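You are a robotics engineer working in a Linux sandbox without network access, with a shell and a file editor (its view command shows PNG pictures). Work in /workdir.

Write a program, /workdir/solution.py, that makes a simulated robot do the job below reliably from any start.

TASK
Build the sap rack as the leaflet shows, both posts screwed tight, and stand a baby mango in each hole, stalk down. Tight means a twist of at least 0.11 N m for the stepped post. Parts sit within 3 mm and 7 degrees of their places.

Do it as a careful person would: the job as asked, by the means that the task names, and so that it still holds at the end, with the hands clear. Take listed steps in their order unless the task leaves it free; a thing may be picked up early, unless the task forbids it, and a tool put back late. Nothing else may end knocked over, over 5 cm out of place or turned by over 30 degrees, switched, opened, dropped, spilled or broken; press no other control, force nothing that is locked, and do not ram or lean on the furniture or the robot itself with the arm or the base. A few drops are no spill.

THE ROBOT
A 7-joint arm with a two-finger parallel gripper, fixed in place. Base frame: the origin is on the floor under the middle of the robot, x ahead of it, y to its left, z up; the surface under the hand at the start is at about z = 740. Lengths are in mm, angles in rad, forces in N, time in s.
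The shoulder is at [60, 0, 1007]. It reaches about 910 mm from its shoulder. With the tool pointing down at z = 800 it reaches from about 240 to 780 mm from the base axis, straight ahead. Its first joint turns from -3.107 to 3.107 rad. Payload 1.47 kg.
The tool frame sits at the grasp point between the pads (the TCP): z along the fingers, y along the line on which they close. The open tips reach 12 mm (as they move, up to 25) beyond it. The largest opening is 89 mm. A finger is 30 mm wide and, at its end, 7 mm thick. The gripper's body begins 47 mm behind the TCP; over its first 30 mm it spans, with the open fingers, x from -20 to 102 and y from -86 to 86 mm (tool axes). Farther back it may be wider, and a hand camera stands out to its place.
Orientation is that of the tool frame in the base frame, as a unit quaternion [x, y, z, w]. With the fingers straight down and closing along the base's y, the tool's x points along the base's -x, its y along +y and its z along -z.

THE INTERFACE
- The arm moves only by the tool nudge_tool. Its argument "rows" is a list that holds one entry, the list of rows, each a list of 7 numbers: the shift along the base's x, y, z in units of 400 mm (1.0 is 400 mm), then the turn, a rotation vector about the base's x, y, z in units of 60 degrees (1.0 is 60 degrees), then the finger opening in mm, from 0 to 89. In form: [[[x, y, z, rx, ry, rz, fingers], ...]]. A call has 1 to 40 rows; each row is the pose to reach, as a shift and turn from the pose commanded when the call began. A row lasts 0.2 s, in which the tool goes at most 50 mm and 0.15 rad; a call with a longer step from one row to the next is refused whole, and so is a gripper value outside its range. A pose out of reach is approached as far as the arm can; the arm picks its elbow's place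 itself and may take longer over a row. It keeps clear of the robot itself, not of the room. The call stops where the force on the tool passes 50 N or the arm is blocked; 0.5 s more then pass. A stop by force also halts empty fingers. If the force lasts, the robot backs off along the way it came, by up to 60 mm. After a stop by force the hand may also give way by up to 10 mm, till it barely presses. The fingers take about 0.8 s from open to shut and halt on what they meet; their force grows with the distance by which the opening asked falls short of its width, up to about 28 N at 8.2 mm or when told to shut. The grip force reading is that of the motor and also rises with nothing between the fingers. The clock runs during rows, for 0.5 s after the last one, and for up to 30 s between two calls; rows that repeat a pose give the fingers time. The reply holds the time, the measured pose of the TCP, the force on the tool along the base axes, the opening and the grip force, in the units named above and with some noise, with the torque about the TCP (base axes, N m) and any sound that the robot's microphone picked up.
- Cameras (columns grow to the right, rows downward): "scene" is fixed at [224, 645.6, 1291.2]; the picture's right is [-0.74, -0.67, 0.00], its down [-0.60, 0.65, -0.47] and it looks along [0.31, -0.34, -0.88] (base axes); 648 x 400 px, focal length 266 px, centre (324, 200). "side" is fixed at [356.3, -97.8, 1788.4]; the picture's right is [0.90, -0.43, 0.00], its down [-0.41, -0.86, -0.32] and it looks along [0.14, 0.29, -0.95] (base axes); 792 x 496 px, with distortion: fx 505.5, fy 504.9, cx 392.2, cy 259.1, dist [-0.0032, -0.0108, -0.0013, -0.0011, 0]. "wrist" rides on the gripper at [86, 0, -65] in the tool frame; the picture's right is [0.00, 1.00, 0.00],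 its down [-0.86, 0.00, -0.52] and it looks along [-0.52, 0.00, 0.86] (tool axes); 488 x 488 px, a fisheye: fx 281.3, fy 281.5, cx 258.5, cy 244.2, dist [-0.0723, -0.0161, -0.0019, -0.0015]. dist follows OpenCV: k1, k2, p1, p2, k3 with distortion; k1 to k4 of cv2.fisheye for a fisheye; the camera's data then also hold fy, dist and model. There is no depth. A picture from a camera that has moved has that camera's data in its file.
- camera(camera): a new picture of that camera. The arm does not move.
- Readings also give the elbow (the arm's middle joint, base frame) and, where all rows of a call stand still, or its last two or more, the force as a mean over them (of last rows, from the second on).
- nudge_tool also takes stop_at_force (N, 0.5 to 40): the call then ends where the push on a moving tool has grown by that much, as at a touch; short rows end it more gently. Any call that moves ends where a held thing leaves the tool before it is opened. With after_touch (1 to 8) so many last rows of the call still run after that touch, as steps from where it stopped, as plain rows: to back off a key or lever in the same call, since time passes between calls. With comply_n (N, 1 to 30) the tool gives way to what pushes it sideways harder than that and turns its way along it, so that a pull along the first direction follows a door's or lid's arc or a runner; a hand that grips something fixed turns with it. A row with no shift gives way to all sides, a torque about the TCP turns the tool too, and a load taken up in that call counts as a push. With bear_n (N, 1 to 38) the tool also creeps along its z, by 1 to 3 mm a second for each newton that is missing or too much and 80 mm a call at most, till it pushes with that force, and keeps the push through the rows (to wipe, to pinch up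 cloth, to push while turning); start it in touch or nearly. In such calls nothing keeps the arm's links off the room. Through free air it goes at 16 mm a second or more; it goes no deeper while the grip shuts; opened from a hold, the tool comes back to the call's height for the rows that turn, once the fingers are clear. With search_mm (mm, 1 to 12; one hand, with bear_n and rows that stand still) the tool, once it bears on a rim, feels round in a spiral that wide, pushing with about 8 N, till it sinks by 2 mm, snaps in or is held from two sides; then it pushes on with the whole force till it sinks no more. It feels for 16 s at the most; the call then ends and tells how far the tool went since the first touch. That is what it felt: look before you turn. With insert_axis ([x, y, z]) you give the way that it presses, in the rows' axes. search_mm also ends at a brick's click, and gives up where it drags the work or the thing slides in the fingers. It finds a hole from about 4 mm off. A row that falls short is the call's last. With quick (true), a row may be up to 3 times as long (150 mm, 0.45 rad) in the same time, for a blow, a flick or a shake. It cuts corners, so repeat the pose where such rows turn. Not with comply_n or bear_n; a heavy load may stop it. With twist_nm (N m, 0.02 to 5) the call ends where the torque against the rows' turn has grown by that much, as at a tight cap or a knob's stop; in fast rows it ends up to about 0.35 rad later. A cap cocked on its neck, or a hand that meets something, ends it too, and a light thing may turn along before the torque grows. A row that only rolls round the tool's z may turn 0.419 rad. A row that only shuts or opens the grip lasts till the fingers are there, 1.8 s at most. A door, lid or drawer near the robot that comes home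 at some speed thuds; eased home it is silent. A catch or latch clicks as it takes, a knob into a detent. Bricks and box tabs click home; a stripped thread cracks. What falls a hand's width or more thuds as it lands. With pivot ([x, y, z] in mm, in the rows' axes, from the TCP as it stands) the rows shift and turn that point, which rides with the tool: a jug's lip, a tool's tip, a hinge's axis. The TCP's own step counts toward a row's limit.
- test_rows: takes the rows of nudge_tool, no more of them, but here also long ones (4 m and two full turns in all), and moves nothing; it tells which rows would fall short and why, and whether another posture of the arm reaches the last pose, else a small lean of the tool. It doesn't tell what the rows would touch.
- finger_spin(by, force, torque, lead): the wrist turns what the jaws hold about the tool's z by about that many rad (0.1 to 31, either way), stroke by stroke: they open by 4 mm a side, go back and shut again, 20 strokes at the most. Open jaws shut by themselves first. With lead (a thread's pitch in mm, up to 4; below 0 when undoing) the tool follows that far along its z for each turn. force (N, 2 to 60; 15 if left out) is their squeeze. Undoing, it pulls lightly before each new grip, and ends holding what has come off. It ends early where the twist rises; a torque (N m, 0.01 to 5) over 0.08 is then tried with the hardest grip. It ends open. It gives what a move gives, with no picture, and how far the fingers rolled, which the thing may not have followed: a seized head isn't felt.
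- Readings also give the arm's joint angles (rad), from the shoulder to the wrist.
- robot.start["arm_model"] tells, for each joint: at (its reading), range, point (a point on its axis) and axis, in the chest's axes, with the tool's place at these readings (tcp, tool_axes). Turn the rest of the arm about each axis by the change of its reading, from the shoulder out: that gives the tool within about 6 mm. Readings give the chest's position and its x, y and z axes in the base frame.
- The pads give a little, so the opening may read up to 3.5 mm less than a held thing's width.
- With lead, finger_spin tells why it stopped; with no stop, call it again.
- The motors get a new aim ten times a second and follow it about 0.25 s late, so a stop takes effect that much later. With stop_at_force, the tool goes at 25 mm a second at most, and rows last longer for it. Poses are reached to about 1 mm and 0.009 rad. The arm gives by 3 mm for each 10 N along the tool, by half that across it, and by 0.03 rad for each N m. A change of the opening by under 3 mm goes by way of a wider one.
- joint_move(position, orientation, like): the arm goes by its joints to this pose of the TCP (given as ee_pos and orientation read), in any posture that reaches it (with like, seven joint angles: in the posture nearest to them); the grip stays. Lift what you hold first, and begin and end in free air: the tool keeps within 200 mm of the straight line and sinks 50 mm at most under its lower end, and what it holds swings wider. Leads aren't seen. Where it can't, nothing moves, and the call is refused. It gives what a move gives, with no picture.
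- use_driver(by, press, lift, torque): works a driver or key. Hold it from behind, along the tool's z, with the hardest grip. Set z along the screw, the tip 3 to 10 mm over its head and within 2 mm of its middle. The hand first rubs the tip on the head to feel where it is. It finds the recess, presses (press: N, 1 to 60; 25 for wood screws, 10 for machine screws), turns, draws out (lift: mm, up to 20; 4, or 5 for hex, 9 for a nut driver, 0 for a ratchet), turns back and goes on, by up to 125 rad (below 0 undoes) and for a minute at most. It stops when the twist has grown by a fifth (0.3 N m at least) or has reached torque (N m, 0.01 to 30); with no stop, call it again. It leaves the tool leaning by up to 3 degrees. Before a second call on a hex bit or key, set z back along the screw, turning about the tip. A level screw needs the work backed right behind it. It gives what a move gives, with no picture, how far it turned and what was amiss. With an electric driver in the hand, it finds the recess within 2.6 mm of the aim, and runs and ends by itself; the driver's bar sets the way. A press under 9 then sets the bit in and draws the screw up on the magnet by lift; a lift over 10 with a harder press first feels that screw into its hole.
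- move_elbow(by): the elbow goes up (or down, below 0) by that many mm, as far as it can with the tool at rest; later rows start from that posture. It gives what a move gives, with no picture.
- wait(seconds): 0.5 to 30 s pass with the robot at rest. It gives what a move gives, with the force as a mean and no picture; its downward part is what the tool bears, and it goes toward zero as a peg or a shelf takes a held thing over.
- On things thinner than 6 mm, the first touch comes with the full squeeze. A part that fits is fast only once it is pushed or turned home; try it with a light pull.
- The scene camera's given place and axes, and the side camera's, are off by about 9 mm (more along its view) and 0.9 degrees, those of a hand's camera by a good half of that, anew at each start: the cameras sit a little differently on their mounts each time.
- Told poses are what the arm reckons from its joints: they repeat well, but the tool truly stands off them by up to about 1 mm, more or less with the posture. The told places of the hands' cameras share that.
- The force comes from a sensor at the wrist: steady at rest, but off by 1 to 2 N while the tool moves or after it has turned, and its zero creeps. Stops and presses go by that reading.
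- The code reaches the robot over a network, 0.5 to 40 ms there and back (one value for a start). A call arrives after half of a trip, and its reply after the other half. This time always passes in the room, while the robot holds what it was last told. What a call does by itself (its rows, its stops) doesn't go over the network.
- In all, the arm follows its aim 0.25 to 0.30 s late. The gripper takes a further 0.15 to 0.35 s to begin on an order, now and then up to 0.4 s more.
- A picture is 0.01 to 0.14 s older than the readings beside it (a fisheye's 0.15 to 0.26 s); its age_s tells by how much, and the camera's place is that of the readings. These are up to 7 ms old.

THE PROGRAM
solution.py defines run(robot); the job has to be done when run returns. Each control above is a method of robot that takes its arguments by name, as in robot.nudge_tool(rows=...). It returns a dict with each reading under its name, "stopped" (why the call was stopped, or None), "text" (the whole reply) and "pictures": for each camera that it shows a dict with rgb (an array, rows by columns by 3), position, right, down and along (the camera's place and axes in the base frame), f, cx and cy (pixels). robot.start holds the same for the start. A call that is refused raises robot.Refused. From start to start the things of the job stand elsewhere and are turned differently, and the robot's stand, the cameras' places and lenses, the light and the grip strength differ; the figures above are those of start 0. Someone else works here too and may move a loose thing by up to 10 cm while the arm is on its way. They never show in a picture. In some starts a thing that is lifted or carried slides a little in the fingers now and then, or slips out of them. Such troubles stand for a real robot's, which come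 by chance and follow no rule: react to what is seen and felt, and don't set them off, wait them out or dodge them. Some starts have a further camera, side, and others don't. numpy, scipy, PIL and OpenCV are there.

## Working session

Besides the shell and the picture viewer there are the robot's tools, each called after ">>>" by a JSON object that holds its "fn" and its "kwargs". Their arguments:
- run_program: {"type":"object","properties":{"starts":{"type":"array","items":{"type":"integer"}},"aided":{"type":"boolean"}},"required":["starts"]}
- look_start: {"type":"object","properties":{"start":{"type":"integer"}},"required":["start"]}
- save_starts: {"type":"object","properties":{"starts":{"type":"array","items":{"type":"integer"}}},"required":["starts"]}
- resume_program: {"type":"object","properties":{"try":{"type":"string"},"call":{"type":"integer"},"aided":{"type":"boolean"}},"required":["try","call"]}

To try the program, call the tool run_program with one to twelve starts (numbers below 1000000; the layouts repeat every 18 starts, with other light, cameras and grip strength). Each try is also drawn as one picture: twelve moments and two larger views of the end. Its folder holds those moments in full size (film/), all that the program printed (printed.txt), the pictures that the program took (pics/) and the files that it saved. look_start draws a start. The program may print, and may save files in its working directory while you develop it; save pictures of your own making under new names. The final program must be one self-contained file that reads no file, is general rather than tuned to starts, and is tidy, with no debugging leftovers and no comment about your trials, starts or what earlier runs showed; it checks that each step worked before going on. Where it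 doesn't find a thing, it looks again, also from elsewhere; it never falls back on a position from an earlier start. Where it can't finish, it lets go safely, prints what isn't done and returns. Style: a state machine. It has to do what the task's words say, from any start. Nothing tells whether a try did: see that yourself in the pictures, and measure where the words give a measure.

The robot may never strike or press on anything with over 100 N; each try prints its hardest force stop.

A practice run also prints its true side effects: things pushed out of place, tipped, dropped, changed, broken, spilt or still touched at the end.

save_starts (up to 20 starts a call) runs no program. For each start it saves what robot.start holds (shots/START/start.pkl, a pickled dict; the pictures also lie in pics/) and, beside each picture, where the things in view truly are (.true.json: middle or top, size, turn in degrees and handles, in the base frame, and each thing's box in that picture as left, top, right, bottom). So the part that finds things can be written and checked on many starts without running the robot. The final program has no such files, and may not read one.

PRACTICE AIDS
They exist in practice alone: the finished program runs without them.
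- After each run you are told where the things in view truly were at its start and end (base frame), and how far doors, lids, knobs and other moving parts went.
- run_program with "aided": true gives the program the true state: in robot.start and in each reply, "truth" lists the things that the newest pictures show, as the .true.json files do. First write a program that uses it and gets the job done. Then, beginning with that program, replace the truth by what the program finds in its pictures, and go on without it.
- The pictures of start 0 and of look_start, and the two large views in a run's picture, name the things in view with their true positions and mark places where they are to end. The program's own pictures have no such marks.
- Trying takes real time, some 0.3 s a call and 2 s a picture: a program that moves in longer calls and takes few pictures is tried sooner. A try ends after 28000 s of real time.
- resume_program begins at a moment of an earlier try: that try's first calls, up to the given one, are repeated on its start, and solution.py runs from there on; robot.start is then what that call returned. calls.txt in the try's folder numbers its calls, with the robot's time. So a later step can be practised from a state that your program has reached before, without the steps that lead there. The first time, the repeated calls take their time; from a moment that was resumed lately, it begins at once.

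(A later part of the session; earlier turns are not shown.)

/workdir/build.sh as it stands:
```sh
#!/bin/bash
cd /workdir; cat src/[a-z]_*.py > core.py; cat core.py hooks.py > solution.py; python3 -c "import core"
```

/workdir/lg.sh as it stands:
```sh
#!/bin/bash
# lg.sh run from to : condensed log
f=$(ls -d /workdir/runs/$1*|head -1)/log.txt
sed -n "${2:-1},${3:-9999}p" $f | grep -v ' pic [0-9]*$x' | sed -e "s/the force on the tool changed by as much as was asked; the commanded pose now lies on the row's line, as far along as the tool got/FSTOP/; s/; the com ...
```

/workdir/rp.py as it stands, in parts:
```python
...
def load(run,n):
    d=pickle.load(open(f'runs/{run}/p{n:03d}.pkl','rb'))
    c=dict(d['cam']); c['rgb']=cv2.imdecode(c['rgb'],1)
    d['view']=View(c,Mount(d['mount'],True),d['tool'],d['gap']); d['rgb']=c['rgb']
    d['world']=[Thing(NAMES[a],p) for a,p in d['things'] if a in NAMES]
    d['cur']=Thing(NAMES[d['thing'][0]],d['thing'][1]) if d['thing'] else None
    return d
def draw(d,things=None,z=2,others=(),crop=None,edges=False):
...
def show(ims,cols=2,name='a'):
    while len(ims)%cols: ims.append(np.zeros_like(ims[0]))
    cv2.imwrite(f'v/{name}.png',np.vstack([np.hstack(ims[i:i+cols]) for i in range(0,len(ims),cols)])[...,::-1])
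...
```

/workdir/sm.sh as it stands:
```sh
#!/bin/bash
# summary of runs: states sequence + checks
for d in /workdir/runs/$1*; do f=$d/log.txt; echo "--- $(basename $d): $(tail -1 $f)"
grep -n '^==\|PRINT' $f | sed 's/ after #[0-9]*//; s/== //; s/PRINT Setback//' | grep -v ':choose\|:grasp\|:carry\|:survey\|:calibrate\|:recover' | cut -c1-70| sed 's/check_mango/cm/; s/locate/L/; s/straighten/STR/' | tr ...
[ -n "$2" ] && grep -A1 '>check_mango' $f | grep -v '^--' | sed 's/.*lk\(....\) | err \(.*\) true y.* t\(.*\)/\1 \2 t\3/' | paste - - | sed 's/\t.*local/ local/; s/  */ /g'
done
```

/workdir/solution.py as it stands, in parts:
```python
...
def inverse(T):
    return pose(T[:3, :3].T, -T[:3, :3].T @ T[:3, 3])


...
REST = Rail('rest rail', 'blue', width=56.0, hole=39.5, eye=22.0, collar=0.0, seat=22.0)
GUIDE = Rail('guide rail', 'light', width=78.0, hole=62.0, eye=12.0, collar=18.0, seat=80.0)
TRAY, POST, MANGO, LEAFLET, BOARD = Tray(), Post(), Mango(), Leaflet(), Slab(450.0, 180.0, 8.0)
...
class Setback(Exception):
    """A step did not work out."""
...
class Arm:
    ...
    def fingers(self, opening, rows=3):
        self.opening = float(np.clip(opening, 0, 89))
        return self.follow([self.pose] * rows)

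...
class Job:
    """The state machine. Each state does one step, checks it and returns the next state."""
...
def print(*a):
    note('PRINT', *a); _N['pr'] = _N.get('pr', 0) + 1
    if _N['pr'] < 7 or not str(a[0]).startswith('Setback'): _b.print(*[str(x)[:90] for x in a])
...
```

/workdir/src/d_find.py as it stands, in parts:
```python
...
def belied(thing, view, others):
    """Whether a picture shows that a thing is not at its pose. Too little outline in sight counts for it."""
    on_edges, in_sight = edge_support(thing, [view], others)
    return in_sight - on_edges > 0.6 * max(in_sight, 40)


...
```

View /workdir/v/a.png

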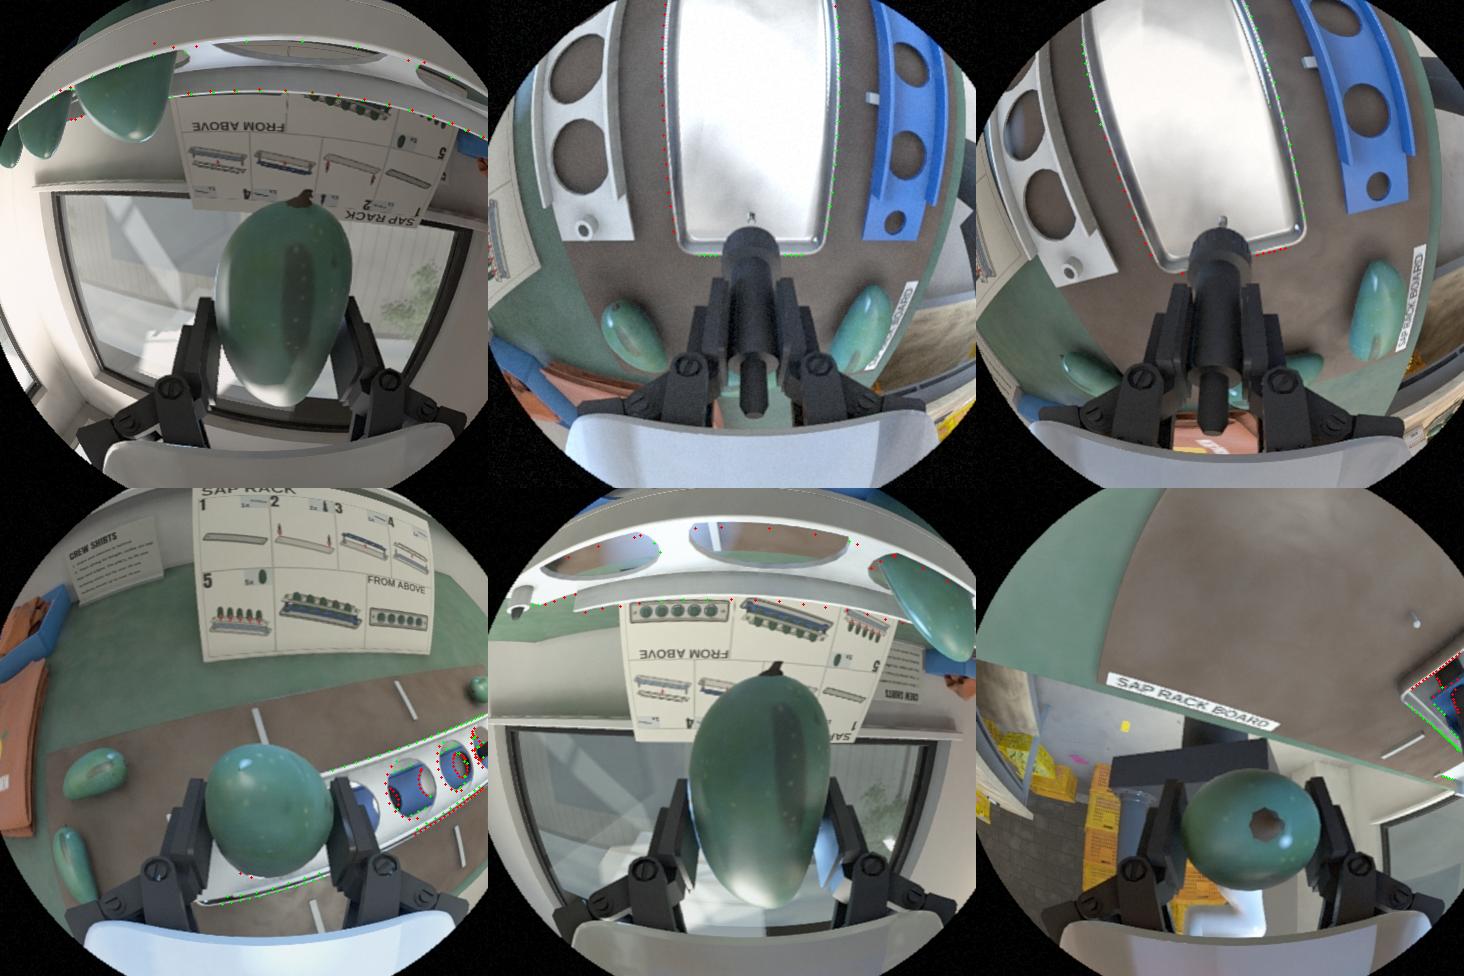

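```bash
cd /workdir && sed -i 's/0.6 \* max(in_sight, 40)/0.6 * max(in_sight, 55)/' src/d_find.py && ./build.sh; for a in "026_start586237 632 645" "026_start673258 481 493" "026_start160293 208 220" "027_start785713 549 557" "026_start532042 576 588"; do W=150 ./lg.sh $a | grep nudge; echo; done; grep -n 'left the tool' runs/015*/log.txt runs/01[6-9]*/log.txt runs/02[0-3]*/log.txt| cut -c1-200
```

```text
 #534 nudge_ t959 [552.2 253. 907.4] F[0.1 0.1 0.1] g59.9/0.1 sf5 
 #537 nudge_ t964 [551.7 252.9 859.6] F[-0.1 0. 0.3] g59.9/0.1 sf5 
 #538 nudge_ t966 [551.7 252.8 859.8] F[ 0.4 -0.4 0.5] g46.8/4.8 
 #540 nudge_ t968 [551.2 252.8 865.2] F[ 0. -0.2 -1.3] g46.4/3.5 
 #541 nudge_ t970 [546.1 242.2 869.3] F[-0.4 0. 0. ] g48.1/0.0 stopped in row 8: the held thing left the tool 
 #542 nudge_ t972 [546.1 242.3 869.3] F[-0.4 -0. 0. ] g48.1/0.0 
 #543 nudge_ t974 [551.8 254. 944.9] F[-0.5 -0.1 0. ] g48.1/0.1 

 #402 nudge_ t764 [ 464.1 -167.6 908.6] F[-0.1 -0.1 0.1] g60.1/0.1 sf5 
 #405 nudge_ t769 [ 464.2 -165.5 861.9] F[ 0. 0.1 -0.2] g60.1/0.0 sf5 
 #406 nudge_ t771 [ 464.2 -165.5 862.1] F[0.2 0.4 0.5] g45.6/4.4 
 #408 nudge_ t774 [ 464.8 -165.3 867.7] F[ 0. 0.4 -0.9] g45.2/2.9 
 #409 nudge_ t775 [ 461.1 -163.7 869.2] F[-0.5 -0.1 0.1] g47.2/0.0 stopped in row 4: the held thing left the tool 
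 #410 nudge_ t776 [ 461.2 -163.5 869.2] F[0.1 0.1 0.1] g47.2/0.1 
 #411 nudge_ t778 [ 463.8 -169.5 946.8] F[ 0. -0.1 -0.1] g47.2/0.1 

 #168 nudge_ t422 [ 552.8 -275.2 942.6] F[ 0.1 -1.2 -0. ] g88.8/0.0 
 #172 nudge_ t426 [ 590.6 -210.8 810.2] F[-0.4 -0.1 0.2] g88.8/0.1 sf5 
 #175 nudge_ t431 [ 590.8 -210. 771.5] F[-0.4 0.3 -0.2] g88.8/0.1 sf5 
 #176 nudge_ t433 [ 590.7 -210. 771.6] F[-0.5 0.2 0.2] g78.0/28.0 
 #177 nudge_ t434 [ 590.9 -209.7 785.5] F[-0.3 0.2 -1.3] g78.0/27.6 sf4.5 
 #178 nudge_ t437 [ 590.5 -211. 841.6] F[ 0.2 0.1 -0.3] g0.0/20.2 stopped in row 6: the held thing left the tool 
 #179 nudge_ t438 [ 590.5 -211. 841.7] F[ 0.1 0.1 -0.4] g0.0/22.8 

 #469 nudge_ t841 [493.8 306.6 869.7] F[ 0.1 -0.6 -1.1] g41.0/5.8 
 #470 nudge_ t843 [493.2 300.7 871.7] F[-0.1 0. 0.1] g53.3/0.0 stopped in row 5: the held thing left the tool 
 #471 nudge_ t844 [493.3 300.7 871.7] F[-0. -0.1 0.1] g53.3/0.0 
 #472 nudge_ t847 [489.6 313.7 948.4] F[-0.1 -0.2 -0.1] g53.3/0.0 

 #478 nudge_ t851 [439.2 292.8 905.6] F[-0.1 -0.1 0. ] g59.5/0.1 sf5 
 #481 nudge_ t856 [439.5 292.4 858.2] F[0.2 0.1 0.2] g59.5/0.1 sf5 
 #482 nudge_ t858 [439.8 292.4 858.9] F[ 0.7 -0.3 0.9] g46.8/5.7 
 #484 nudge_ t861 [439.7 292.5 864.2] F[ 0.5 -0.5 -1.5] g46.1/3.1 
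 #485 nudge_ t863 [436.8 276.5 867.1] F[ 0.5 -0.3 -1.5] g45.6/2.0 
 #486 nudge_ t865 [437.2 276.8 867.5] F[ 0.2 -0.2 -0.1] g45.1/0.2 
 #487 nudge_ t867 [438.7 292.7 943.6] F[0. 0.1 0.2] g45.1/0.0 

runs/015_start0/log.txt:201:  #164 joint_ t397 [508.6 279.6 901.8] F[-0.1 -0.1 -0.1] g0.0/22.3 dq0.03 J[ 0.5  0.3  0.1  1.9 -0.   1.   1.3]  the held thing left the tool; the commanded pose is now the
runs/015_start0/log.txt:202:PRINT Setback: a move ended early (the held thing left the tool; the commanded pose is now the measured one).
runs/015_start0/log.txt:259:  #200 nudge_ t456 [460.1 229.7 871.8] F[-0.3 -0.1  0.1] g0.0/12.0 {'stop_at_force': 3} stopped in row 14: the held thing left the tool; the commanded pose is now the measu
runs/017_start2/log.txt:404:  #326 nudge_ t632 [379.4 576.5 779.9] F[-0.2  0.2  0.4] g54.9/1.9  stopped in row 3: the held thing left the tool; the commanded pose is now the measured one 
runs/019_start2/log.txt:401:  #324 nudge_ t626 [243.3 388.8 778.6] F[-0.7  0.1 -0.2] g53.3/4.0  stopped in row 3: the held thing left the tool; the commanded pose is now the measured one 
runs/019_start2/log.txt:442:  #359 nudge_ t680 [586.  197.7 865.7] F[ 0.1 -0.   0.1] g43.7/0.6  stopped in row 3: the held thing left the tool; the commanded pose is now the measured one 
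runs/019_start2/log.txt:1028:  #898 nudge_ t1435 [590.7 200.6 867.1] F[-0.4 -0.1 -0.4] g42.8/0.9  stopped in row 2: the held thing left the tool; the commanded pose is now the measured one 
runs/020_start3/log.txt:717:  #610 nudge_ t1039 [ 477.3 -217.   868.5] F[ 0.1 -0.3  0.2] g43.7/2.2  stopped in row 3: the held thing left the tool; the commanded pose is now the measured one 
runs/020_start6/log.txt:307:  #256 nudge_ t536 [394.4 454.7 862.7] F[-0.1  0.2  0. ] g48.3/0.4  stopped in row 3: the held thing left the tool; the commanded pose is now the measured one 
runs/020_start6/log.txt:369:  #309 nudge_ t614 [680.7  54.5 777.5] F[-0.2  0.   0.2] g51.3/1.9  stopped in row 3: the held thing left the tool; the commanded pose is now the measured one 
runs/020_start6/log.txt:396:  #332 nudge_ t651 [228.3 617.3 776.2] F[-0.6  0.3  1.1] g51.6/0.2  stopped in row 3: the held thing left the tool; the commanded pose is now the measured one 
runs/020_start6/log.txt:423:  #355 nudge_ t696 [683.7  55.1 775.3] F[ 0.4 -0.1  0.4] g51.6/1.0  stopped in row 3: the held thing left the tool; the commanded pose is now the measured one 
runs/020_start6/log.txt:663:  #564 nudge_ t1038 [395.8 751.4 766.1] F[-0.3 -0.1  0.4] g55.2/2.0  stopped in row 3: the held thing left the tool; the commanded pose is now the measured one 
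```

```bash
cd /workdir && cat > hooks_drop.py <<'E'


# ---- injected drops (development only)
_I = {'rng': None, 'phase': None, 'n': 0, 'kinds': {}}
_P = {POST: 0.3, REST: 0.5, GUIDE: 0.5, MANGO: 0.25}
def _drop(j, where):
    _I['phase'] = None; _I['n'] += 1; _I['kinds'][j.thing.shape] = _I['kinds'].get(j.thing.shape, 0) + 1
    print('INJECT', j.thing.shape.name, where, (j.arm.pose @ inverse(j.hold))[:3, 3].round())
    o = j.arm.opening
    j.arm.fingers(min(j.arm.gap + 22, 89), rows=4); j.arm.fingers(o, rows=4)
    raise Setback('dropped')
_carry, _swing, _aim = Job.carry, Job.swing, Job.aim
def _c(j):
    if _I['rng'] is None: _I['rng'] = np.random.default_rng(int(j.views[-1].rgb.sum() * 1000) % 2 ** 31)
    r, sh = _I['rng'], j.thing.shape
    _I['phase'] = r.choice(['lift', 'transit', 'transit', 'hover']) if r.random() < _P[sh] and _I['n'] < 4 and _I['kinds'].get(sh, 0) < 1 + (sh is MANGO) else None
    if _I['phase'] == 'lift': _drop(j, 'lift')
    return _carry(j)
def _s(j, joints, splits=3):
    if _I['phase'] == 'transit' and j.hold is not None and splits == 3 and _I['rng'].random() < 0.7:
        _swing(j, j.arm.joints + (joints - j.arm.joints) * _I['rng'].uniform(0.2, 1), 2); _drop(j, 'transit')
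    return _swing(j, joints, splits)
def _a(j, view, way):
    _aim(j, view, way)
    if _I['phase']: _drop(j, 'hover')
Job.carry, Job.swing, Job.aim = _c, _s, _a
_run = run
def run(robot):
    _r = Job.run
    def r2(j): j.MOST_SETBACKS = 11; return _r(j)
    Job.run = r2
    _run(robot)
E
./build.sh; cat hooks_drop.py >> solution.py; python3 -c "import ast;ast.parse(open('solution.py').read())"; python3 -c "
import random
print([18*random.randrange(100,55000)+l for l in (0,1,3,5,7,9,11,12,13,15,17,2)])"
```

```text
[745524, 326575, 398163, 980177, 110365, 584343, 152885, 852078, 296545, 551823, 677735, 192278]
```

>>> {"fn": "run_program", "kwargs": {"starts": [745524,326575,398163,980177,110365,584343,152885,852078,296545,551823], "aided": true}}

```text
start 745524: the program ran to its end; ended at 1043 s after 601 calls; force stops 0; side effects: none; picture: runs/028_start745524/film.png
truly, at the start (base frame, mm): rest rail middle [428.0, 202.0, 765.0], turned -45.0 degrees; guide rail middle [601.0, 375.0, 765.0], turned -45.0 degrees; baby mango middle [353.0, 604.0, 771.0], turned -37.0 degrees; baby mango middle [233.0, 555.0, 771.0], turned 50.0 degrees; baby mango middle [201.0, 432.0, 771.0], turned 127.0 degrees; baby mango middle [824.0, 121.0, 771.0], turned 140.0 degrees; baby mango middle [686.0, -25.0, 771.0], turned -57.0 degrees; stepped post middle [460.0, 656.0, 791.0], turned 76.0 degrees; stepped post middle [734.0, 109.0, 799.0], turned -45.0 degrees
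truly, at the end (base frame, mm): rest rail middle [508.0, 282.0, 783.0], turned -45.0 degrees; guide rail middle [508.0, 283.0, 841.0], turned -45.0 degrees; baby mango middle [456.0, 336.0, 821.0], turned -99.0 degrees; baby mango middle [616.0, 174.0, 821.0], turned -57.0 degrees; baby mango middle [561.0, 228.0, 820.0], turned -49.0 degrees; baby mango middle [400.0, 389.0, 820.0], turned -57.0 degrees; baby mango middle [508.0, 281.0, 820.0], turned -14.0 degrees; stepped post middle [361.0, 429.0, 803.0], turned 68.0 degrees; stepped post middle [656.0, 135.0, 803.0], turned -27.0 degrees; drip tray middle [509.0, 282.0, 756.0], turned -45.0 degrees; sap rack board middle [509.0, 283.0, 749.0], turned -45.0 degrees; sap rack leaflet middle [744.0, 534.0, 873.0], turned -36.0 degrees
INJECT stepped post hover [360. 431. 795.]
Setback: dropped.
INJECT baby mango transit [462. 556. 917.]
Setback: dropped.
The sap rack is built and filled.

start 326575: the program ran to its end; ended at 959 s after 545 calls; force stops 0; side effects: none; picture: runs/028_start326575/film.png
truly, at the start (base frame, mm): rest rail middle [428.0, 131.0, 765.0], turned -45.0 degrees; guide rail middle [601.0, 304.0, 765.0], turned -45.0 degrees; baby mango middle [353.0, 534.0, 771.0], turned -37.0 degrees; baby mango middle [233.0, 484.0, 771.0], turned 50.0 degrees; baby mango middle [201.0, 361.0, 771.0], turned 127.0 degrees; baby mango middle [824.0, 50.0, 771.0], turned 140.0 degrees; baby mango middle [686.0, -96.0, 771.0], turned -57.0 degrees; stepped post middle [322.0, 150.0, 799.0], turned -154.0 degrees; stepped post middle [576.0, -95.0, 799.0], turned -177.0 degrees; drip tray middle [509.0, 212.0, 756.0], turned -45.0 degrees; sap rack board middle [509.0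, 212.0, 749.0], turned -45.0 degrees
truly, at the end (base frame, mm): rest rail middle [508.0, 212.0, 783.0], turned -45.0 degrees; guide rail middle [509.0, 211.0, 841.0], turned -45.0 degrees; baby mango middle [561.0, 156.0, 821.0], turned -4.0 degrees; baby mango middle [454.0, 265.0, 820.0], turned 136.0 degrees; baby mango middle [615.0, 103.0, 820.0], turned -35.0 degrees; baby mango middle [415.0, 319.0, 857.0], turned 151.0 degrees; baby mango middle [508.0, 212.0, 820.0], turned -26.0 degrees; stepped post middle [361.0, 358.0, 803.0], turned -135.0 degrees; stepped post middle [656.0, 64.0, 803.0], turned -161.0 degrees
INJECT baby mango transit [369. 347. 929.]
Setback: dropped.
Not done. Still to be put in place: baby mango

start 398163: the program ran to its end; ended at 982 s after 569 calls; force stops 0; side effects: none; picture: runs/028_start398163/film.png
truly, at the start (base frame, mm): rest rail middle [345.0, -210.0, 765.0], turned -90.0 degrees; guide rail middle [590.0, -210.0, 765.0], turned -90.0 degrees; baby mango middle [577.0, 128.0, 771.0], turned -82.0 degrees; baby mango middle [457.0, 177.0, 771.0], turned 5.0 degrees; baby mango middle [348.0, 113.0, 771.0], turned 82.0 degrees; baby mango middle [681.0, -502.0, 763.0], turned 86.0 degrees; baby mango middle [367.0, -553.0, 771.0], turned -102.0 degrees; stepped post middle [465.0, 99.0, 799.0], turned -110.0 degrees; stepped post middle [529.0, -499.0, 799.0], turned 94.0 degrees
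truly, at the end (base frame, mm): rest rail middle [460.0, -210.0, 783.0], turned -90.0 degrees; guide rail middle [460.0, -211.0, 841.0], turned -90.0 degrees; baby mango middle [461.0, -287.0, 821.0], turned -105.0 degrees; baby mango middle [459.0, -364.0, 820.0], turned -136.0 degrees; baby mango middle [461.0, -210.0, 820.0], turned -95.0 degrees; baby mango middle [460.0, -58.0, 821.0], turned 85.0 degrees; baby mango middle [462.0, -133.0, 821.0], turned 150.0 degrees; stepped post middle [459.0, -2.0, 803.0], turned -107.0 degrees; stepped post middle [459.0, -418.0, 803.0], turned 97.0 degrees; drip tray middle [459.0, -210.0, 756.0], turned -90.0 degrees; sap rack board middle [460.0, -210.0, 749.0], turned -90.0 degrees; sap rack leaflet middle [779.0, -169.0, 873.0], turned -86.0 degrees
INJECT baby mango hover [ 460. -213.  945.]
Setback: dropped.
INJECT baby mango hover [ 460. -365.  945.]
Setback: dropped.
The sap rack is built and filled.

start 980177: the program ran to its end; ended at 710 s after 349 calls; force stops 0; side effects: none; picture: runs/028_start980177/film.png
truly, at the start (base frame, mm): rest rail middle [345.0, 90.0, 765.0], turned -90.0 degrees; guide rail middle [590.0, 90.0, 765.0], turned -90.0 degrees; baby mango middle [666.0, 469.0, 765.0], turned -34.0 degrees; baby mango middle [457.0, 477.0, 771.0], turned 5.0 degrees; baby mango middle [348.0, 413.0, 771.0], turned 82.0 degrees; baby mango middle [568.0, -248.0, 771.0], turned 95.0 degrees; baby mango middle [368.0, -253.0, 771.0], turned -102.0 degrees; stepped post middle [442.0, 398.0, 799.0], turned 67.0 degrees; stepped post middle [733.0, -217.0, 791.0], turned -16.0 degrees; drip tray middle [460.0, 90.0, 756.0], turned -90.0 degrees; sap rack board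 middle [460.0, 90.0, 749.0], turned -90.0 degrees; sap rack leaflet middle [771.0, 40.0, 873.0], turned -85.0 degrees
truly, at the end (base frame, mm): rest rail middle [457.0, 91.0, 816.0], turned -90.0 degrees; guide rail middle [590.0, 90.0, 765.0], turned -90.0 degrees; baby mango middle [666.0, 469.0, 765.0], turned -34.0 degrees; baby mango middle [457.0, 477.0, 771.0], turned 5.0 degrees; baby mango middle [348.0, 413.0, 771.0], turned 82.0 degrees; baby mango middle [568.0, -248.0, 771.0], turned 95.0 degrees; baby mango middle [368.0, -253.0, 771.0], turned -102.0 degrees; stepped post middle [458.0, 298.0, 803.0], turned 70.0 degrees; stepped post middle [458.0, -118.0, 803.0], turned 23.0 degrees
INJECT stepped post lift [ 731. -217.  808.]
Setback: dropped.
Setback: a move ended early (stopped in row 11: the held thing left the tool; the commande
INJECT rest rail hover [456.  91. 882.]
Setback: dropped.
Not done. Still to be put in place: rest rail, guide rail, baby mango, baby mango, baby mango, baby mango, baby mango

start 110365: the program ran to its end; ended at 1242 s after 722 calls; force stops 0; side effects: none; picture: runs/028_start110365/film.png
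truly, at the start (base frame, mm): rest rail middle [428.0, 202.0, 765.0], turned -45.0 degrees; guide rail middle [601.0, 375.0, 765.0], turned -45.0 degrees; baby mango middle [353.0, 604.0, 771.0], turned -37.0 degrees; baby mango middle [234.0, 555.0, 771.0], turned 50.0 degrees; baby mango middle [201.0, 432.0, 771.0], turned 127.0 degrees; baby mango middle [824.0, 120.0, 771.0], turned 140.0 degrees; baby mango middle [686.0, -25.0, 771.0], turned -57.0 degrees; stepped post middle [279.0, 457.0, 799.0], turned 45.0 degrees; stepped post middle [735.0, 28.0, 799.0], turned 25.0 degrees; drip tray middle [509.0, 283.0, 756.0], turned -45.0 degrees; sap rack board middle [509.0, 283.0, 749.0], turned -45.0 degrees
truly, at the end (base frame, mm): rest rail middle [508.0, 282.0, 783.0], turned -45.0 degrees; guide rail middle [509.0, 282.0, 841.0], turned -45.0 degrees; baby mango middle [563.0, 229.0, 820.0], turned -61.0 degrees; baby mango middle [508.0, 282.0, 820.0], turned -16.0 degrees; baby mango middle [454.0, 337.0, 820.0], turned -68.0 degrees; baby mango middle [616.0, 175.0, 820.0], turned -40.0 degrees; baby mango middle [402.0, 388.0, 820.0], turned -110.0 degrees; stepped post middle [361.0, 429.0, 803.0], turned 32.0 degrees; stepped post middle [656.0, 135.0, 803.0], turned 41.0 degrees; drip tray middle [509.0, 282.0, 756.0], turned -45.0 degrees; sap rack board middle [509.0, 283.0, 749.0], turned -45.0 degrees; sap rack leaflet middle [788.0, 484.0, 873.0], turned -52.0 degrees
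INJECT guide rail transit [600. 374. 845.]
Setback: dropped.
INJECT baby mango hover [510. 281. 945.]
Setback: dropped.
INJECT baby mango hover [564. 228. 944.]
Setback: dropped.
A mango is not seen in its hole.
A mango is not seen in its hole.
A mango is not seen in its hole.
The sap rack is built and filled.

start 584343: the program ran to its end; ended at 1303 s after 771 calls; force stops 0; side effects: none; picture: runs/028_start584343/film.png
truly, at the start (base frame, mm): rest rail middle [227.0, 278.0, 765.0], turned 140.0 degrees; guide rail middle [424.0, 481.0, 765.0], turned -45.0 degrees; baby mango middle [176.0, 710.0, 771.0], turned -37.0 degrees; baby mango middle [57.0, 661.0, 771.0], turned 50.0 degrees; baby mango middle [24.0, 538.0, 771.0], turned 127.0 degrees; baby mango middle [647.0, 227.0, 771.0], turned 140.0 degrees; baby mango middle [510.0, 81.0, 771.0], turned -57.0 degrees; stepped post middle [121.0, 786.0, 799.0], turned 72.0 degrees; stepped post middle [614.0, 163.0, 799.0], turned -88.0 degrees; drip tray middle [332.0, 389.0, 756.0], turned -45.0 degrees; sap rack board middle [332.0, 389.0, 749.0], turned -45.0 degrees
truly, at the end (base frame, mm): rest rail middle [332.0, 388.0, 783.0], turned -45.0 degrees; guide rail middle [331.0, 389.0, 841.0], turned -45.0 degrees; baby mango middle [440.0, 280.0, 820.0], turned -32.0 degrees; baby mango middle [331.0, 388.0, 820.0], turned 85.0 degrees; baby mango middle [225.0, 495.0, 820.0], turned -77.0 degrees; baby mango middle [386.0, 335.0, 820.0], turned 126.0 degrees; baby mango middle [279.0, 441.0, 820.0], turned -84.0 degrees; stepped post middle [479.0, 241.0, 803.0], turned -30.0 degrees; stepped post middle [185.0, 535.0, 803.0], turned -5.0 degrees; drip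 tray middle [332.0, 388.0, 756.0], turned -45.0 degrees; sap rack board middle [332.0, 389.0, 749.0], turned -45.0 degrees; sap rack leaflet middle [494.0, 692.0, 873.0], turned -50.0 degrees
INJECT stepped post lift [614. 161. 817.]
Setback: dropped.
INJECT baby mango hover [225. 495. 944.]
Setback: dropped.
The sap rack is built and filled.

start 152885: the program ran to its end; ended at 1032 s after 592 calls; force stops 0; side effects: none; picture: runs/028_start152885/film.png
truly, at the start (base frame, mm): rest rail middle [345.0, -60.0, 765.0], turned -90.0 degrees; guide rail middle [590.0, -60.0, 765.0], turned -90.0 degrees; baby mango middle [666.0, 328.0, 765.0], turned -42.0 degrees; baby mango middle [457.0, 327.0, 771.0], turned 5.0 degrees; baby mango middle [348.0, 263.0, 771.0], turned 82.0 degrees; baby mango middle [667.0, -372.0, 763.0], turned -113.0 degrees; baby mango middle [368.0, -403.0, 771.0], turned -102.0 degrees; stepped post middle [469.0, 261.0, 799.0], turned -152.0 degrees; stepped post middle [403.0, -506.0, 799.0], turned 49.0 degrees; drip tray middle [460.0, -60.0, 756.0], turned -90.0 degrees; sap rack board middle [460.0, -60.0, 749.0], turned -90.0 degrees; sap rack leaflet middle [785.0, -24.0, 873.0], turned -95.0 degrees
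truly, at the end (base frame, mm): rest rail middle [460.0, -60.0, 783.0], turned -90.0 degrees; guide rail middle [460.0, -59.0, 841.0], turned -90.0 degrees; baby mango middle [462.0, -211.0, 820.0], turned 139.0 degrees; baby mango middle [459.0, -60.0, 820.0], turned 54.0 degrees; baby mango middle [460.0, 92.0, 820.0], turned -116.0 degrees; baby mango middle [460.0, -134.0, 821.0], turned 46.0 degrees; baby mango middle [459.0, 17.0, 820.0], turned 33.0 degrees; stepped post middle [460.0, 148.0, 803.0], turned -151.0 degrees; stepped post middle [460.0, -268.0, 803.0], turned 83.0 degrees; drip tray middle [460.0, -60.0, 756.0], turned -90.0 degrees; sap rack board middle [460.0, -60.0, 749.0], turned -90.0 degrees; sap rack leaflet middle [785.0, -24.0, 873.0], turned -95.0 degrees
INJECT stepped post hover [460. 148. 797.]
Setback: dropped.
INJECT guide rail transit [544. -61. 880.]
Setback: dropped.
INJECT baby mango lift [666. 328. 847.]
Setback: dropped.
The sap rack is built and filled.

start 852078: the program ran to its end; ended at 1068 s after 623 calls; force stops 0; side effects: none; picture: runs/028_start852078/film.png
truly, at the start (base frame, mm): rest rail middle [392.0, 308.0, 765.0], turned -45.0 degrees; guide rail middle [566.0, 481.0, 765.0], turned -45.0 degrees; baby mango middle [317.0, 710.0, 771.0], turned -37.0 degrees; baby mango middle [198.0, 661.0, 771.0], turned 50.0 degrees; baby mango middle [166.0, 538.0, 771.0], turned 127.0 degrees; baby mango middle [830.0, 346.0, 763.0], turned -141.0 degrees; baby mango middle [651.0, 81.0, 771.0], turned -57.0 degrees; stepped post middle [97.0, 617.0, 799.0], turned 119.0 degrees; stepped post middle [709.0, 207.0, 799.0], turned -162.0 degrees; drip tray middle [474.0, 389.0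, 756.0], turned -45.0 degrees; sap rack board middle [474.0, 389.0, 749.0], turned -45.0 degrees; sap rack leaflet middle [641.0, 679.0, 873.0], turned -51.0 degrees
truly, at the end (base frame, mm): rest rail middle [473.0, 388.0, 783.0], turned -45.0 degrees; guide rail middle [473.0, 388.0, 841.0], turned -45.0 degrees; baby mango middle [527.0, 334.0, 821.0], turned -36.0 degrees; baby mango middle [419.0, 442.0, 820.0], turned -23.0 degrees; baby mango middle [365.0, 496.0, 821.0], turned -43.0 degrees; baby mango middle [581.0, 279.0, 820.0], turned 9.0 degrees; baby mango middle [473.0, 388.0, 821.0], turned -43.0 degrees; stepped post middle [326.0, 536.0, 803.0], turned 100.0 degrees; stepped post middle [619.0, 241.0, 803.0], turned -147.0 degrees; drip tray middle [473.0, 389.0, 756.0], turned -45.0 degrees; sap rack board middle [474.0, 389.0, 749.0], turned -45.0 degrees; sap rack leaflet middle [641.0, 679.0, 873.0], turned -51.0 degrees
INJECT stepped post hover [328. 536. 797.]
Setback: dropped.
INJECT baby mango transit [190. 503. 867.]
Setback: dropped.
INJECT baby mango lift [828. 347. 845.]
Setback: dropped.
The sap rack is built and filled.

start 296545: the program ran to its end; ended at 673 s after 348 calls; force stops 0; side effects: none; picture: runs/028_start296545/film.png
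truly, at the start (base frame, mm): rest rail middle [357.0, 272.0, 765.0], turned -45.0 degrees; guide rail middle [530.0, 446.0, 765.0], turned -45.0 degrees; baby mango middle [282.0, 675.0, 771.0], turned -37.0 degrees; baby mango middle [163.0, 625.0, 771.0], turned 50.0 degrees; baby mango middle [130.0, 502.0, 771.0], turned 127.0 degrees; baby mango middle [754.0, 191.0, 771.0], turned 140.0 degrees; baby mango middle [616.0, 46.0, 771.0], turned -57.0 degrees; stepped post middle [471.0, 778.0, 791.0], turned -113.0 degrees; stepped post middle [694.0, 81.0, 799.0], turned 146.0 degrees; drip tray middle [438.0, 354.0, 756.0], turned -45.0 degrees; sap rack board middle [438.0, 354.0, 749.0], turned -45.0 degrees
truly, at the end (base frame, mm): rest rail middle [441.0, 353.0, 814.0], turned -45.0 degrees; guide rail middle [530.0, 446.0, 765.0], turned -45.0 degrees; baby mango middle [282.0, 675.0, 771.0], turned -37.0 degrees; baby mango middle [163.0, 625.0, 771.0], turned 50.0 degrees; baby mango middle [130.0, 502.0, 771.0], turned 127.0 degrees; baby mango middle [754.0, 191.0, 771.0], turned 140.0 degrees; baby mango middle [616.0, 46.0, 771.0], turned -57.0 degrees; stepped post middle [291.0, 499.0, 803.0], turned -128.0 degrees; stepped post middle [585.0, 206.0, 803.0], turned 162.0 degrees
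INJECT stepped post hover [292. 499. 796.]
Setback: dropped.
INJECT rest rail hover [439. 352. 884.]
Setback: dropped.
Not done. Still to be put in place: rest rail, guide rail, baby mango, baby mango, baby mango, baby mango, baby mango

start 551823: the program ran to its end; ended at 1298 s after 764 calls; force stops 0; side effects: none; picture: runs/028_start551823/film.png
truly, at the start (base frame, mm): rest rail middle [345.0, -60.0, 765.0], turned -90.0 degrees; guide rail middle [590.0, -60.0, 765.0], turned -90.0 degrees; baby mango middle [577.0, 278.0, 771.0], turned -82.0 degrees; baby mango middle [457.0, 327.0, 771.0], turned 5.0 degrees; baby mango middle [347.0, 263.0, 771.0], turned 82.0 degrees; baby mango middle [568.0, -398.0, 771.0], turned 95.0 degrees; baby mango middle [368.0, -403.0, 771.0], turned -102.0 degrees; stepped post middle [286.0, 151.0, 799.0], turned 5.0 degrees; stepped post middle [482.0, -479.0, 799.0], turned -50.0 degrees
truly, at the end (base frame, mm): rest rail middle [461.0, -62.0, 769.0], turned 90.0 degrees; guide rail middle [461.0, -62.0, 841.0], turned -90.0 degrees; baby mango middle [461.0, -62.0, 820.0], turned 66.0 degrees; baby mango middle [459.0, -138.0, 821.0], turned 78.0 degrees; baby mango middle [461.0, 91.0, 820.0], turned -92.0 degrees; baby mango middle [459.0, -212.0, 821.0], turned 56.0 degrees; baby mango middle [461.0, 15.0, 820.0], turned 42.0 degrees; stepped post middle [461.0, 146.0, 803.0], turned 7.0 degrees; stepped post middle [460.0, -270.0, 803.0], turned 42.0 degrees; drip tray middle [461.0, -62.0, 756.0], turned -90.0 degrees; sap rack board middle [460.0, -60.0, 749.0], turned -90.0 degrees; sap rack leaflet middle [782.0, 19.0, 873.0], turned -96.0 degrees
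INJECT stepped post transit [327. 152. 823.]
Setback: dropped.
Setback: the stepped post does not go down to its place.
INJECT rest rail transit [428. -63. 886.]
Setback: dropped.
Setback: the fingers missed the rest rail.
INJECT baby mango hover [461.  16. 945.]
INJECT baby mango transit [ 578. -346.  873.]
The sap rack is built and filled.
```

```bash
cd /workdir; ls; tail -3 solution.py; ./sm.sh 028 | grep -A1 '980177\|296545\|551823\|326575\|110365' | cut -c1-1100; python3 - <<'E'
import cv2,glob,numpy as np
ims=[]
for r,n in (('980177',None),('296545',None),('326575',None),('551823',None)):
    print(r, [x.split('/')[-1] for x in sorted(glob.glob(f'runs/028_start{r}/film/*'))][-2:], cv2.imread(f'runs/028_start{r}/film.png').shape)
E
grep -n -A22 'INJECT rest' runs/028_start980177/log.txt | grep 'pic\|rail' | cut -c1-170;  grep -n -A40 'INJECT rest' runs/028_start551823/log.txt | grep 'pic\|t rail' | cut -c1-170; grep -n -A22 'INJECT baby' runs/028_start326575/log.txt | grep 'pic' | cut -c1-170; grep -n -A22 'INJECT rest' runs/028_start296545/log.txt | grep 'pic'
```

```text
build.sh
core.py
dev.py
e1.py
e2.py
e3.py
e4.py
e5.py
e6.py
ed.py
exp1.py
exp10.py
exp11.py
exp12.py
exp2.py
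exp3.py
exp30.py
exp4.py
exp5.py
exp6.py
exp7.py
exp8.py
exp9.py
hooks.py
hooks_base.py
hooks_drop.py
kin.py
lg.sh
lib0.py
mango.pkl
mount22.pkl
mount24.pkl
mount28.pkl
mount30.pkl
mount32.pkl
mount35.pkl
mount5.pkl
o1.txt
o2.txt
pics
rp.py
runs
shapefit.py
shots
sm.sh
snap.py
solution.py
src
src_old1
src_old2
src_old3
src_old4
start0
t1.py
t10.py
t11.py
t12.py
t13.py
t14.py
t15.py
t16.py
t17.py
t18.py
t19.py
t2.py
t20.py
t21.py
t22.py
t23.py
t24.py
t25.py
t26.py
t27.py
t28.py
t29.py
t3.py
t30.py
t31.py
t32.py
t33.py
t34.py
t35.py
t36.py
t37.py
t38.py
t39.py
t4.py
t40.py
t41.py
t42.py
t43.py
t44.py
t45.py
t46.py
t5.py
t6.py
t7.py
t8.py
t9.py
tools.py
truth.py
v
    def r2(j): j.MOST_SETBACKS = 11; return _r(j)
    Job.run = r2
    _run(robot)
--- 028_start110365: END 722 calls 158 pics 4 setbacks cpu 147
29:map_out 45:L 74:screw 82:tighten 89:check 98:L 127:screw 135:tighten 142:check 151:L 180:slip_on 186:check 195:L 219:PRINT INJECT guide rail transit [600. 374. 845.] 222:: dropped. 225:find_dropped 247:L 277:slip_on 283:check 292:L 328:stand 334:cm 344:L 376:PRINT INJECT baby mango hover [510. 281. 945.] 379:: dropped. 383:find_dropped 405:cm 424:STR 432:cm 441:L 474:stand 480:cm 489:L 519:PRINT INJECT baby mango hover [564. 228. 944.] 522:: dropped. 526:find_dropped 546:search 573:cm 579:PRINT A mango is not seen in its hole. 582:find_dropped 604:cm 610:PRINT A mango is not seen in its hole. 613:find_dropped 633:search 660:cm 673:: the baby mango may have been moved. 677:cm 694:STR 702:cm 708:PRINT A mango is not seen in its hole. 711:find_dropped 733:cm 752:STR 760:cm 769:L 803:set_down 809:L 841:stand 847:cm 856:inspect 857:cm 866:inspect 867:cm 876:inspect 877:cm 886:inspect 887:cm 906:STR 914:cm 923:inspect 924:cm 933:inspect 935:PRINT The sap rack is built and filled.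 
--
--- 028_start296545: END 348 calls 85 pics 2 setbacks cpu 109
32:map_out 48:L 77:screw 90:tighten 97:check 106:L 142:set_down 148:L 182:PRINT INJECT stepped post hover [292. 499. 796.] 185:: dropped. 189:find_dropped 211:L 228:tighten 235:check 244:L 273:PRINT INJECT rest rail hover [439. 352. 884.] 276:: dropped. 280:find_dropped 300:search 329:search 359:search 388:search 417:search 445:search 474:give_up 475:PRINT Not done. Still to be put in place: rest rail, guide rail, b 
--- 028_start326575: END 545 calls 124 pics 1 setbacks cpu 130
29:map_out 45:L 74:screw 83:tighten 90:check 99:L 128:screw 137:tighten 143:check 152:L 181:slip_on 187:check 196:L 226:slip_on 232:check 241:L 272:stand 278:cm 288:L 321:stand 327:cm 336:L 367:stand 373:cm 382:L 416:stand 422:cm 431:L 466:set_down 472:L 501:PRINT INJECT baby mango transit [369. 347. 929.] 504:: dropped. 507:find_dropped 528:search 555:search 581:search 607:search 635:search 661:search 688:give_up 689:PRINT Not done. Still to be put in place: baby mango 
--
--- 028_start551823: END 764 calls 163 pics 7 setbacks cpu 155
31:map_out 47:L 71:PRINT INJECT stepped post transit [327. 152. 823.] 74:: dropped. 77:find_dropped 99:L 129:screw 137:tighten 144:check 153:L 161:search 190:L 223:screw 256:: the stepped post does not go down to its place. 273:screw 281:tighten 288:check 297:L 321:PRINT INJECT rest rail transit [428. -63. 886.] 324:: dropped. 327:find_dropped 349:L 367:: the fingers missed the rest rail. 371:L 389:: the fingers missed the rest rail. 393:L 402:L 431:slip_on 437:check 446:L 476:slip_on 482:check 491:L 527:stand 533:cm 551:STR 559:cm 578:STR 586:cm 595:L 626:PRINT INJECT baby mango hover [461.  16. 945.] 629:: dropped. 633:find_dropped 653:search 680:cm 697:STR 705:cm 714:L 744:stand 750:cm 759:L 793:stand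 799:cm 816:STR 824:cm 833:L 857:PRINT INJECT baby mango transit [ 578. -346.  873.] 860:: dropped. 863:find_dropped 885:L 915:stand 921:cm 930:inspect 931:cm 940:inspect 941:cm 950:inspect 951:cm 960:inspect 961:cm 970:inspect 972:PRINT The sap rack is built and filled. 
--
--- 028_start980177: END 349 calls 85 pics 3 setbacks cpu 114
31:map_out 47:L 76:screw 84:tighten 91:check 100:L 123:PRINT INJECT stepped post lift [ 731. -217.  808.] 126:: dropped. 129:find_dropped 151:L 187:screw 204:tighten 211:check 220:L 239:: a move ended early (stopped in row 11: the held thing left the t 242:find_dropped 264:L 293:PRINT INJECT rest rail hover [456.  91. 882.] 296:: dropped. 300:find_dropped 320:search 347:search 374:search 401:search 428:search 455:search 483:give_up 484:PRINT Not done. Still to be put in place: rest rail, guide rail, b 
980177 ['10_639s.png', '11_710s.png'] (1000, 1280, 3)
296545 ['10_564s.png', '11_673s.png'] (1000, 1280, 3)
326575 ['10_789s.png', '11_959s.png'] (1000, 1280, 3)
551823 ['10_1178s.png', '11_1298s.png'] (1000, 1280, 3)
293:PRINT INJECT rest rail hover [456.  91. 882.]
303-  #234 pic 47
305-  #237 pic 48
307-  #240 pic 49
310-    e rail [588.7  90.4 763.3] y90.0 e-0.0 lk0.00 | err [-1.3  0.4 -1.7] true y-90 t0
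321:PRINT INJECT rest rail transit [428. -63. 886.]
330-  #256 pic 52
332-  #259 pic 53
334-  #262 pic 54
347-    t rail [379.2 -62.2 781.5] y89.0 e-0.0 lk0.71 | err [-1.8 -0.2 12.5] true y-91 t171
352-  #266 pic 55
354-  #269 pic 56
355-   >locate t rail [378.8 -62.  781.7] y89.1 e-0.1 lk0.74 | err [-2.2 -0.  12.7] true y-91 t171
360-  #273 pic 57
511-  #428 pic 86
513-  #431 pic 87
515-  #434 pic 88
283-  #222 pic 47
285-  #225 pic 48
287-  #228 pic 49
```

```bash
cd /workdir && W=170 ./lg.sh 028_start980177 228 242 | grep -v ' pic '; W=170 ./lg.sh 015_start0 192 203 | grep -v ' pic '; grep -h '^    t rail' runs/028_start980177/log.txt | cut -c1-140; python3 - <<'E'
from rp import *
ims=[draw(load(r,n),things=[],z=1) for r,n in (('028_start980177',47),('028_start980177',48),('028_start296545',48),('028_start551823',53),('028_start326575',86),('028_start326575',87))]
ims=[(255*(i/255.)**0.8).astype(np.uint8) for i in ims]
show(ims,3)
for r,n,nm in (('028_start980177',49,'rest rail'),('028_start296545',49,'rest rail'),('028_start551823',54,'rest rail'),('028_start326575',88,'baby mango')):
    print([{k:v for k,v in t.items() if k!='box'} for t in load(r,n)['truth'] if t['name']==nm and (nm!='baby mango' or t['centre'][2]>830)])
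E
```

```text
== grasp after #180
 #181 nudge_ t455 [407.9 127. 941.5] F[0. 0. 0.5] g68.0/0.1 
 #182 joint_ t457 [345.8 90.2 901.7] F[0.2 0. 0.8] g68.0/0.1 dq0.01 J[ 0.3 -0.5 -0. 2.7 -0. 0.9 -1.3] 
 #185 nudge_ t461 [344.4 90.1 845.2] F[-0.2 0.1 0.3] g68.0/0.1 sf5 
 #188 nudge_ t468 [344.3 89.9 776. ] F[-0.3 -0.3 -0.2] g68.0/0.1 sf5 
 #189 nudge_ t470 [344.2 89.9 776. ] F[-0. -0.1 0.3] g56.0/25.5 
 #190 nudge_ t471 [344.9 89.5 789.7] F[ 0.1 0. -1.3] g56.0/25.6 sf4.5 
 #191 nudge_ t474 [345.7 90.7 901.7] F[-0.1 0.2 -0.1] g0.0/19.6 stopped in row 11: the held thing left the tool 
 >grasp t rail [344. 90. 763.6] y90.0 e-0.0 lk0.94 | err [ 1. 0. -1.4] true y-90 t0
PRINT Setback: a move ended early (stopped in row 11: the held thing left the tool).
== recover after #191
 #192 nudge_ t476 [345.6 90.7 901.6] F[-0.1 -0. -0.1] g0.0/19.4 
== find_dropped after #192
 #158 nudge_ t388 [427.5 201.1 772.3] F[-0.1 -0.3 0.2] g75.6/0.1 sf5 
 #159 nudge_ t390 [427.5 201.1 772.4] F[-0.2 -0.1 0.5] g56.0/27.6 
 #160 nudge_ t391 [427.7 201.4 786.4] F[-0.1 0.1 -1. ] g56.0/27.3 sf4.5 
 #161 nudge_ t394 [427.7 200.6 898.1] F[ 0. -0.2 -1.3] g56.0/27.4 
 >grasp t rail [427.8 201.2 764.5] y134.9 e-0.0 lk0.99 | err [ -0.2 0.2 -125.5] true y-45 t0
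== carry after #161
 >see_in_hand t rail [427.2 200.3 889. ] y134.9 e0.2 lk1.00 | err [-0.8 -0.7 -1. ] true y-45 t0
 inhand [-0.1 0.5 17.8] [ 0. -0.2 0. ]
 #164 joint_ t397 [508.6 279.6 901.8] F[-0.1 -0.1 -0.1] g0.0/22.3 dq0.03 J[ 0.5 0.3 0.1 1.9 -0. 1. 1.3] the held thing left the tool 
PRINT Setback: a move ended early (the held thing left the tool).
== recover after #164
    t rail [343.9  90.2 764.5] y90.0 e-0.1 lk0.00 | err [-1.1  0.2 -0.5] true y-90 t0
    t rail [343.9  90.2 764.5] y90.0 e-0.1 lk0.00 | err [-1.1  0.2 -0.5] true y-90 t0
    t rail [343.9  90.2 764.5] y90.0 e-0.1 lk0.00 | err [-1.1  0.2 -0.5] true y-90 t0
    t rail [341.5  90.5 763.9] y90.0 e0.0 lk0.96 | err [-1.5  0.5 -1.1] true y-90 t0
[{'name': 'rest rail', 'centre': [457.0, 91.0, 816.0], 'size': [448.0, 56.0, 18.0], 'yaw': -90.0, 'tilt': 9, 'foot_top_z': [784.0, 848.0]}]
[{'name': 'rest rail', 'centre': [441.0, 353.0, 814.0], 'size': [448.0, 56.0, 18.0], 'yaw': -45.0, 'tilt': 11, 'foot_top_z': [773.0, 854.0]}]
[{'name': 'rest rail', 'centre': [381.0, -62.0, 769.0], 'size': [448.0, 56.0, 18.0], 'yaw': -91.0, 'tilt': 171, 'foot_top_z': [756.0, 782.0]}]
[{'name': 'baby mango', 'centre': [415.0, 319.0, 857.0], 'size': [110.0, 54.0, 49.0], 'yaw': 151.0, 'tilt': 49, 'foot_top_z': [815.0, 899.0]}]
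```

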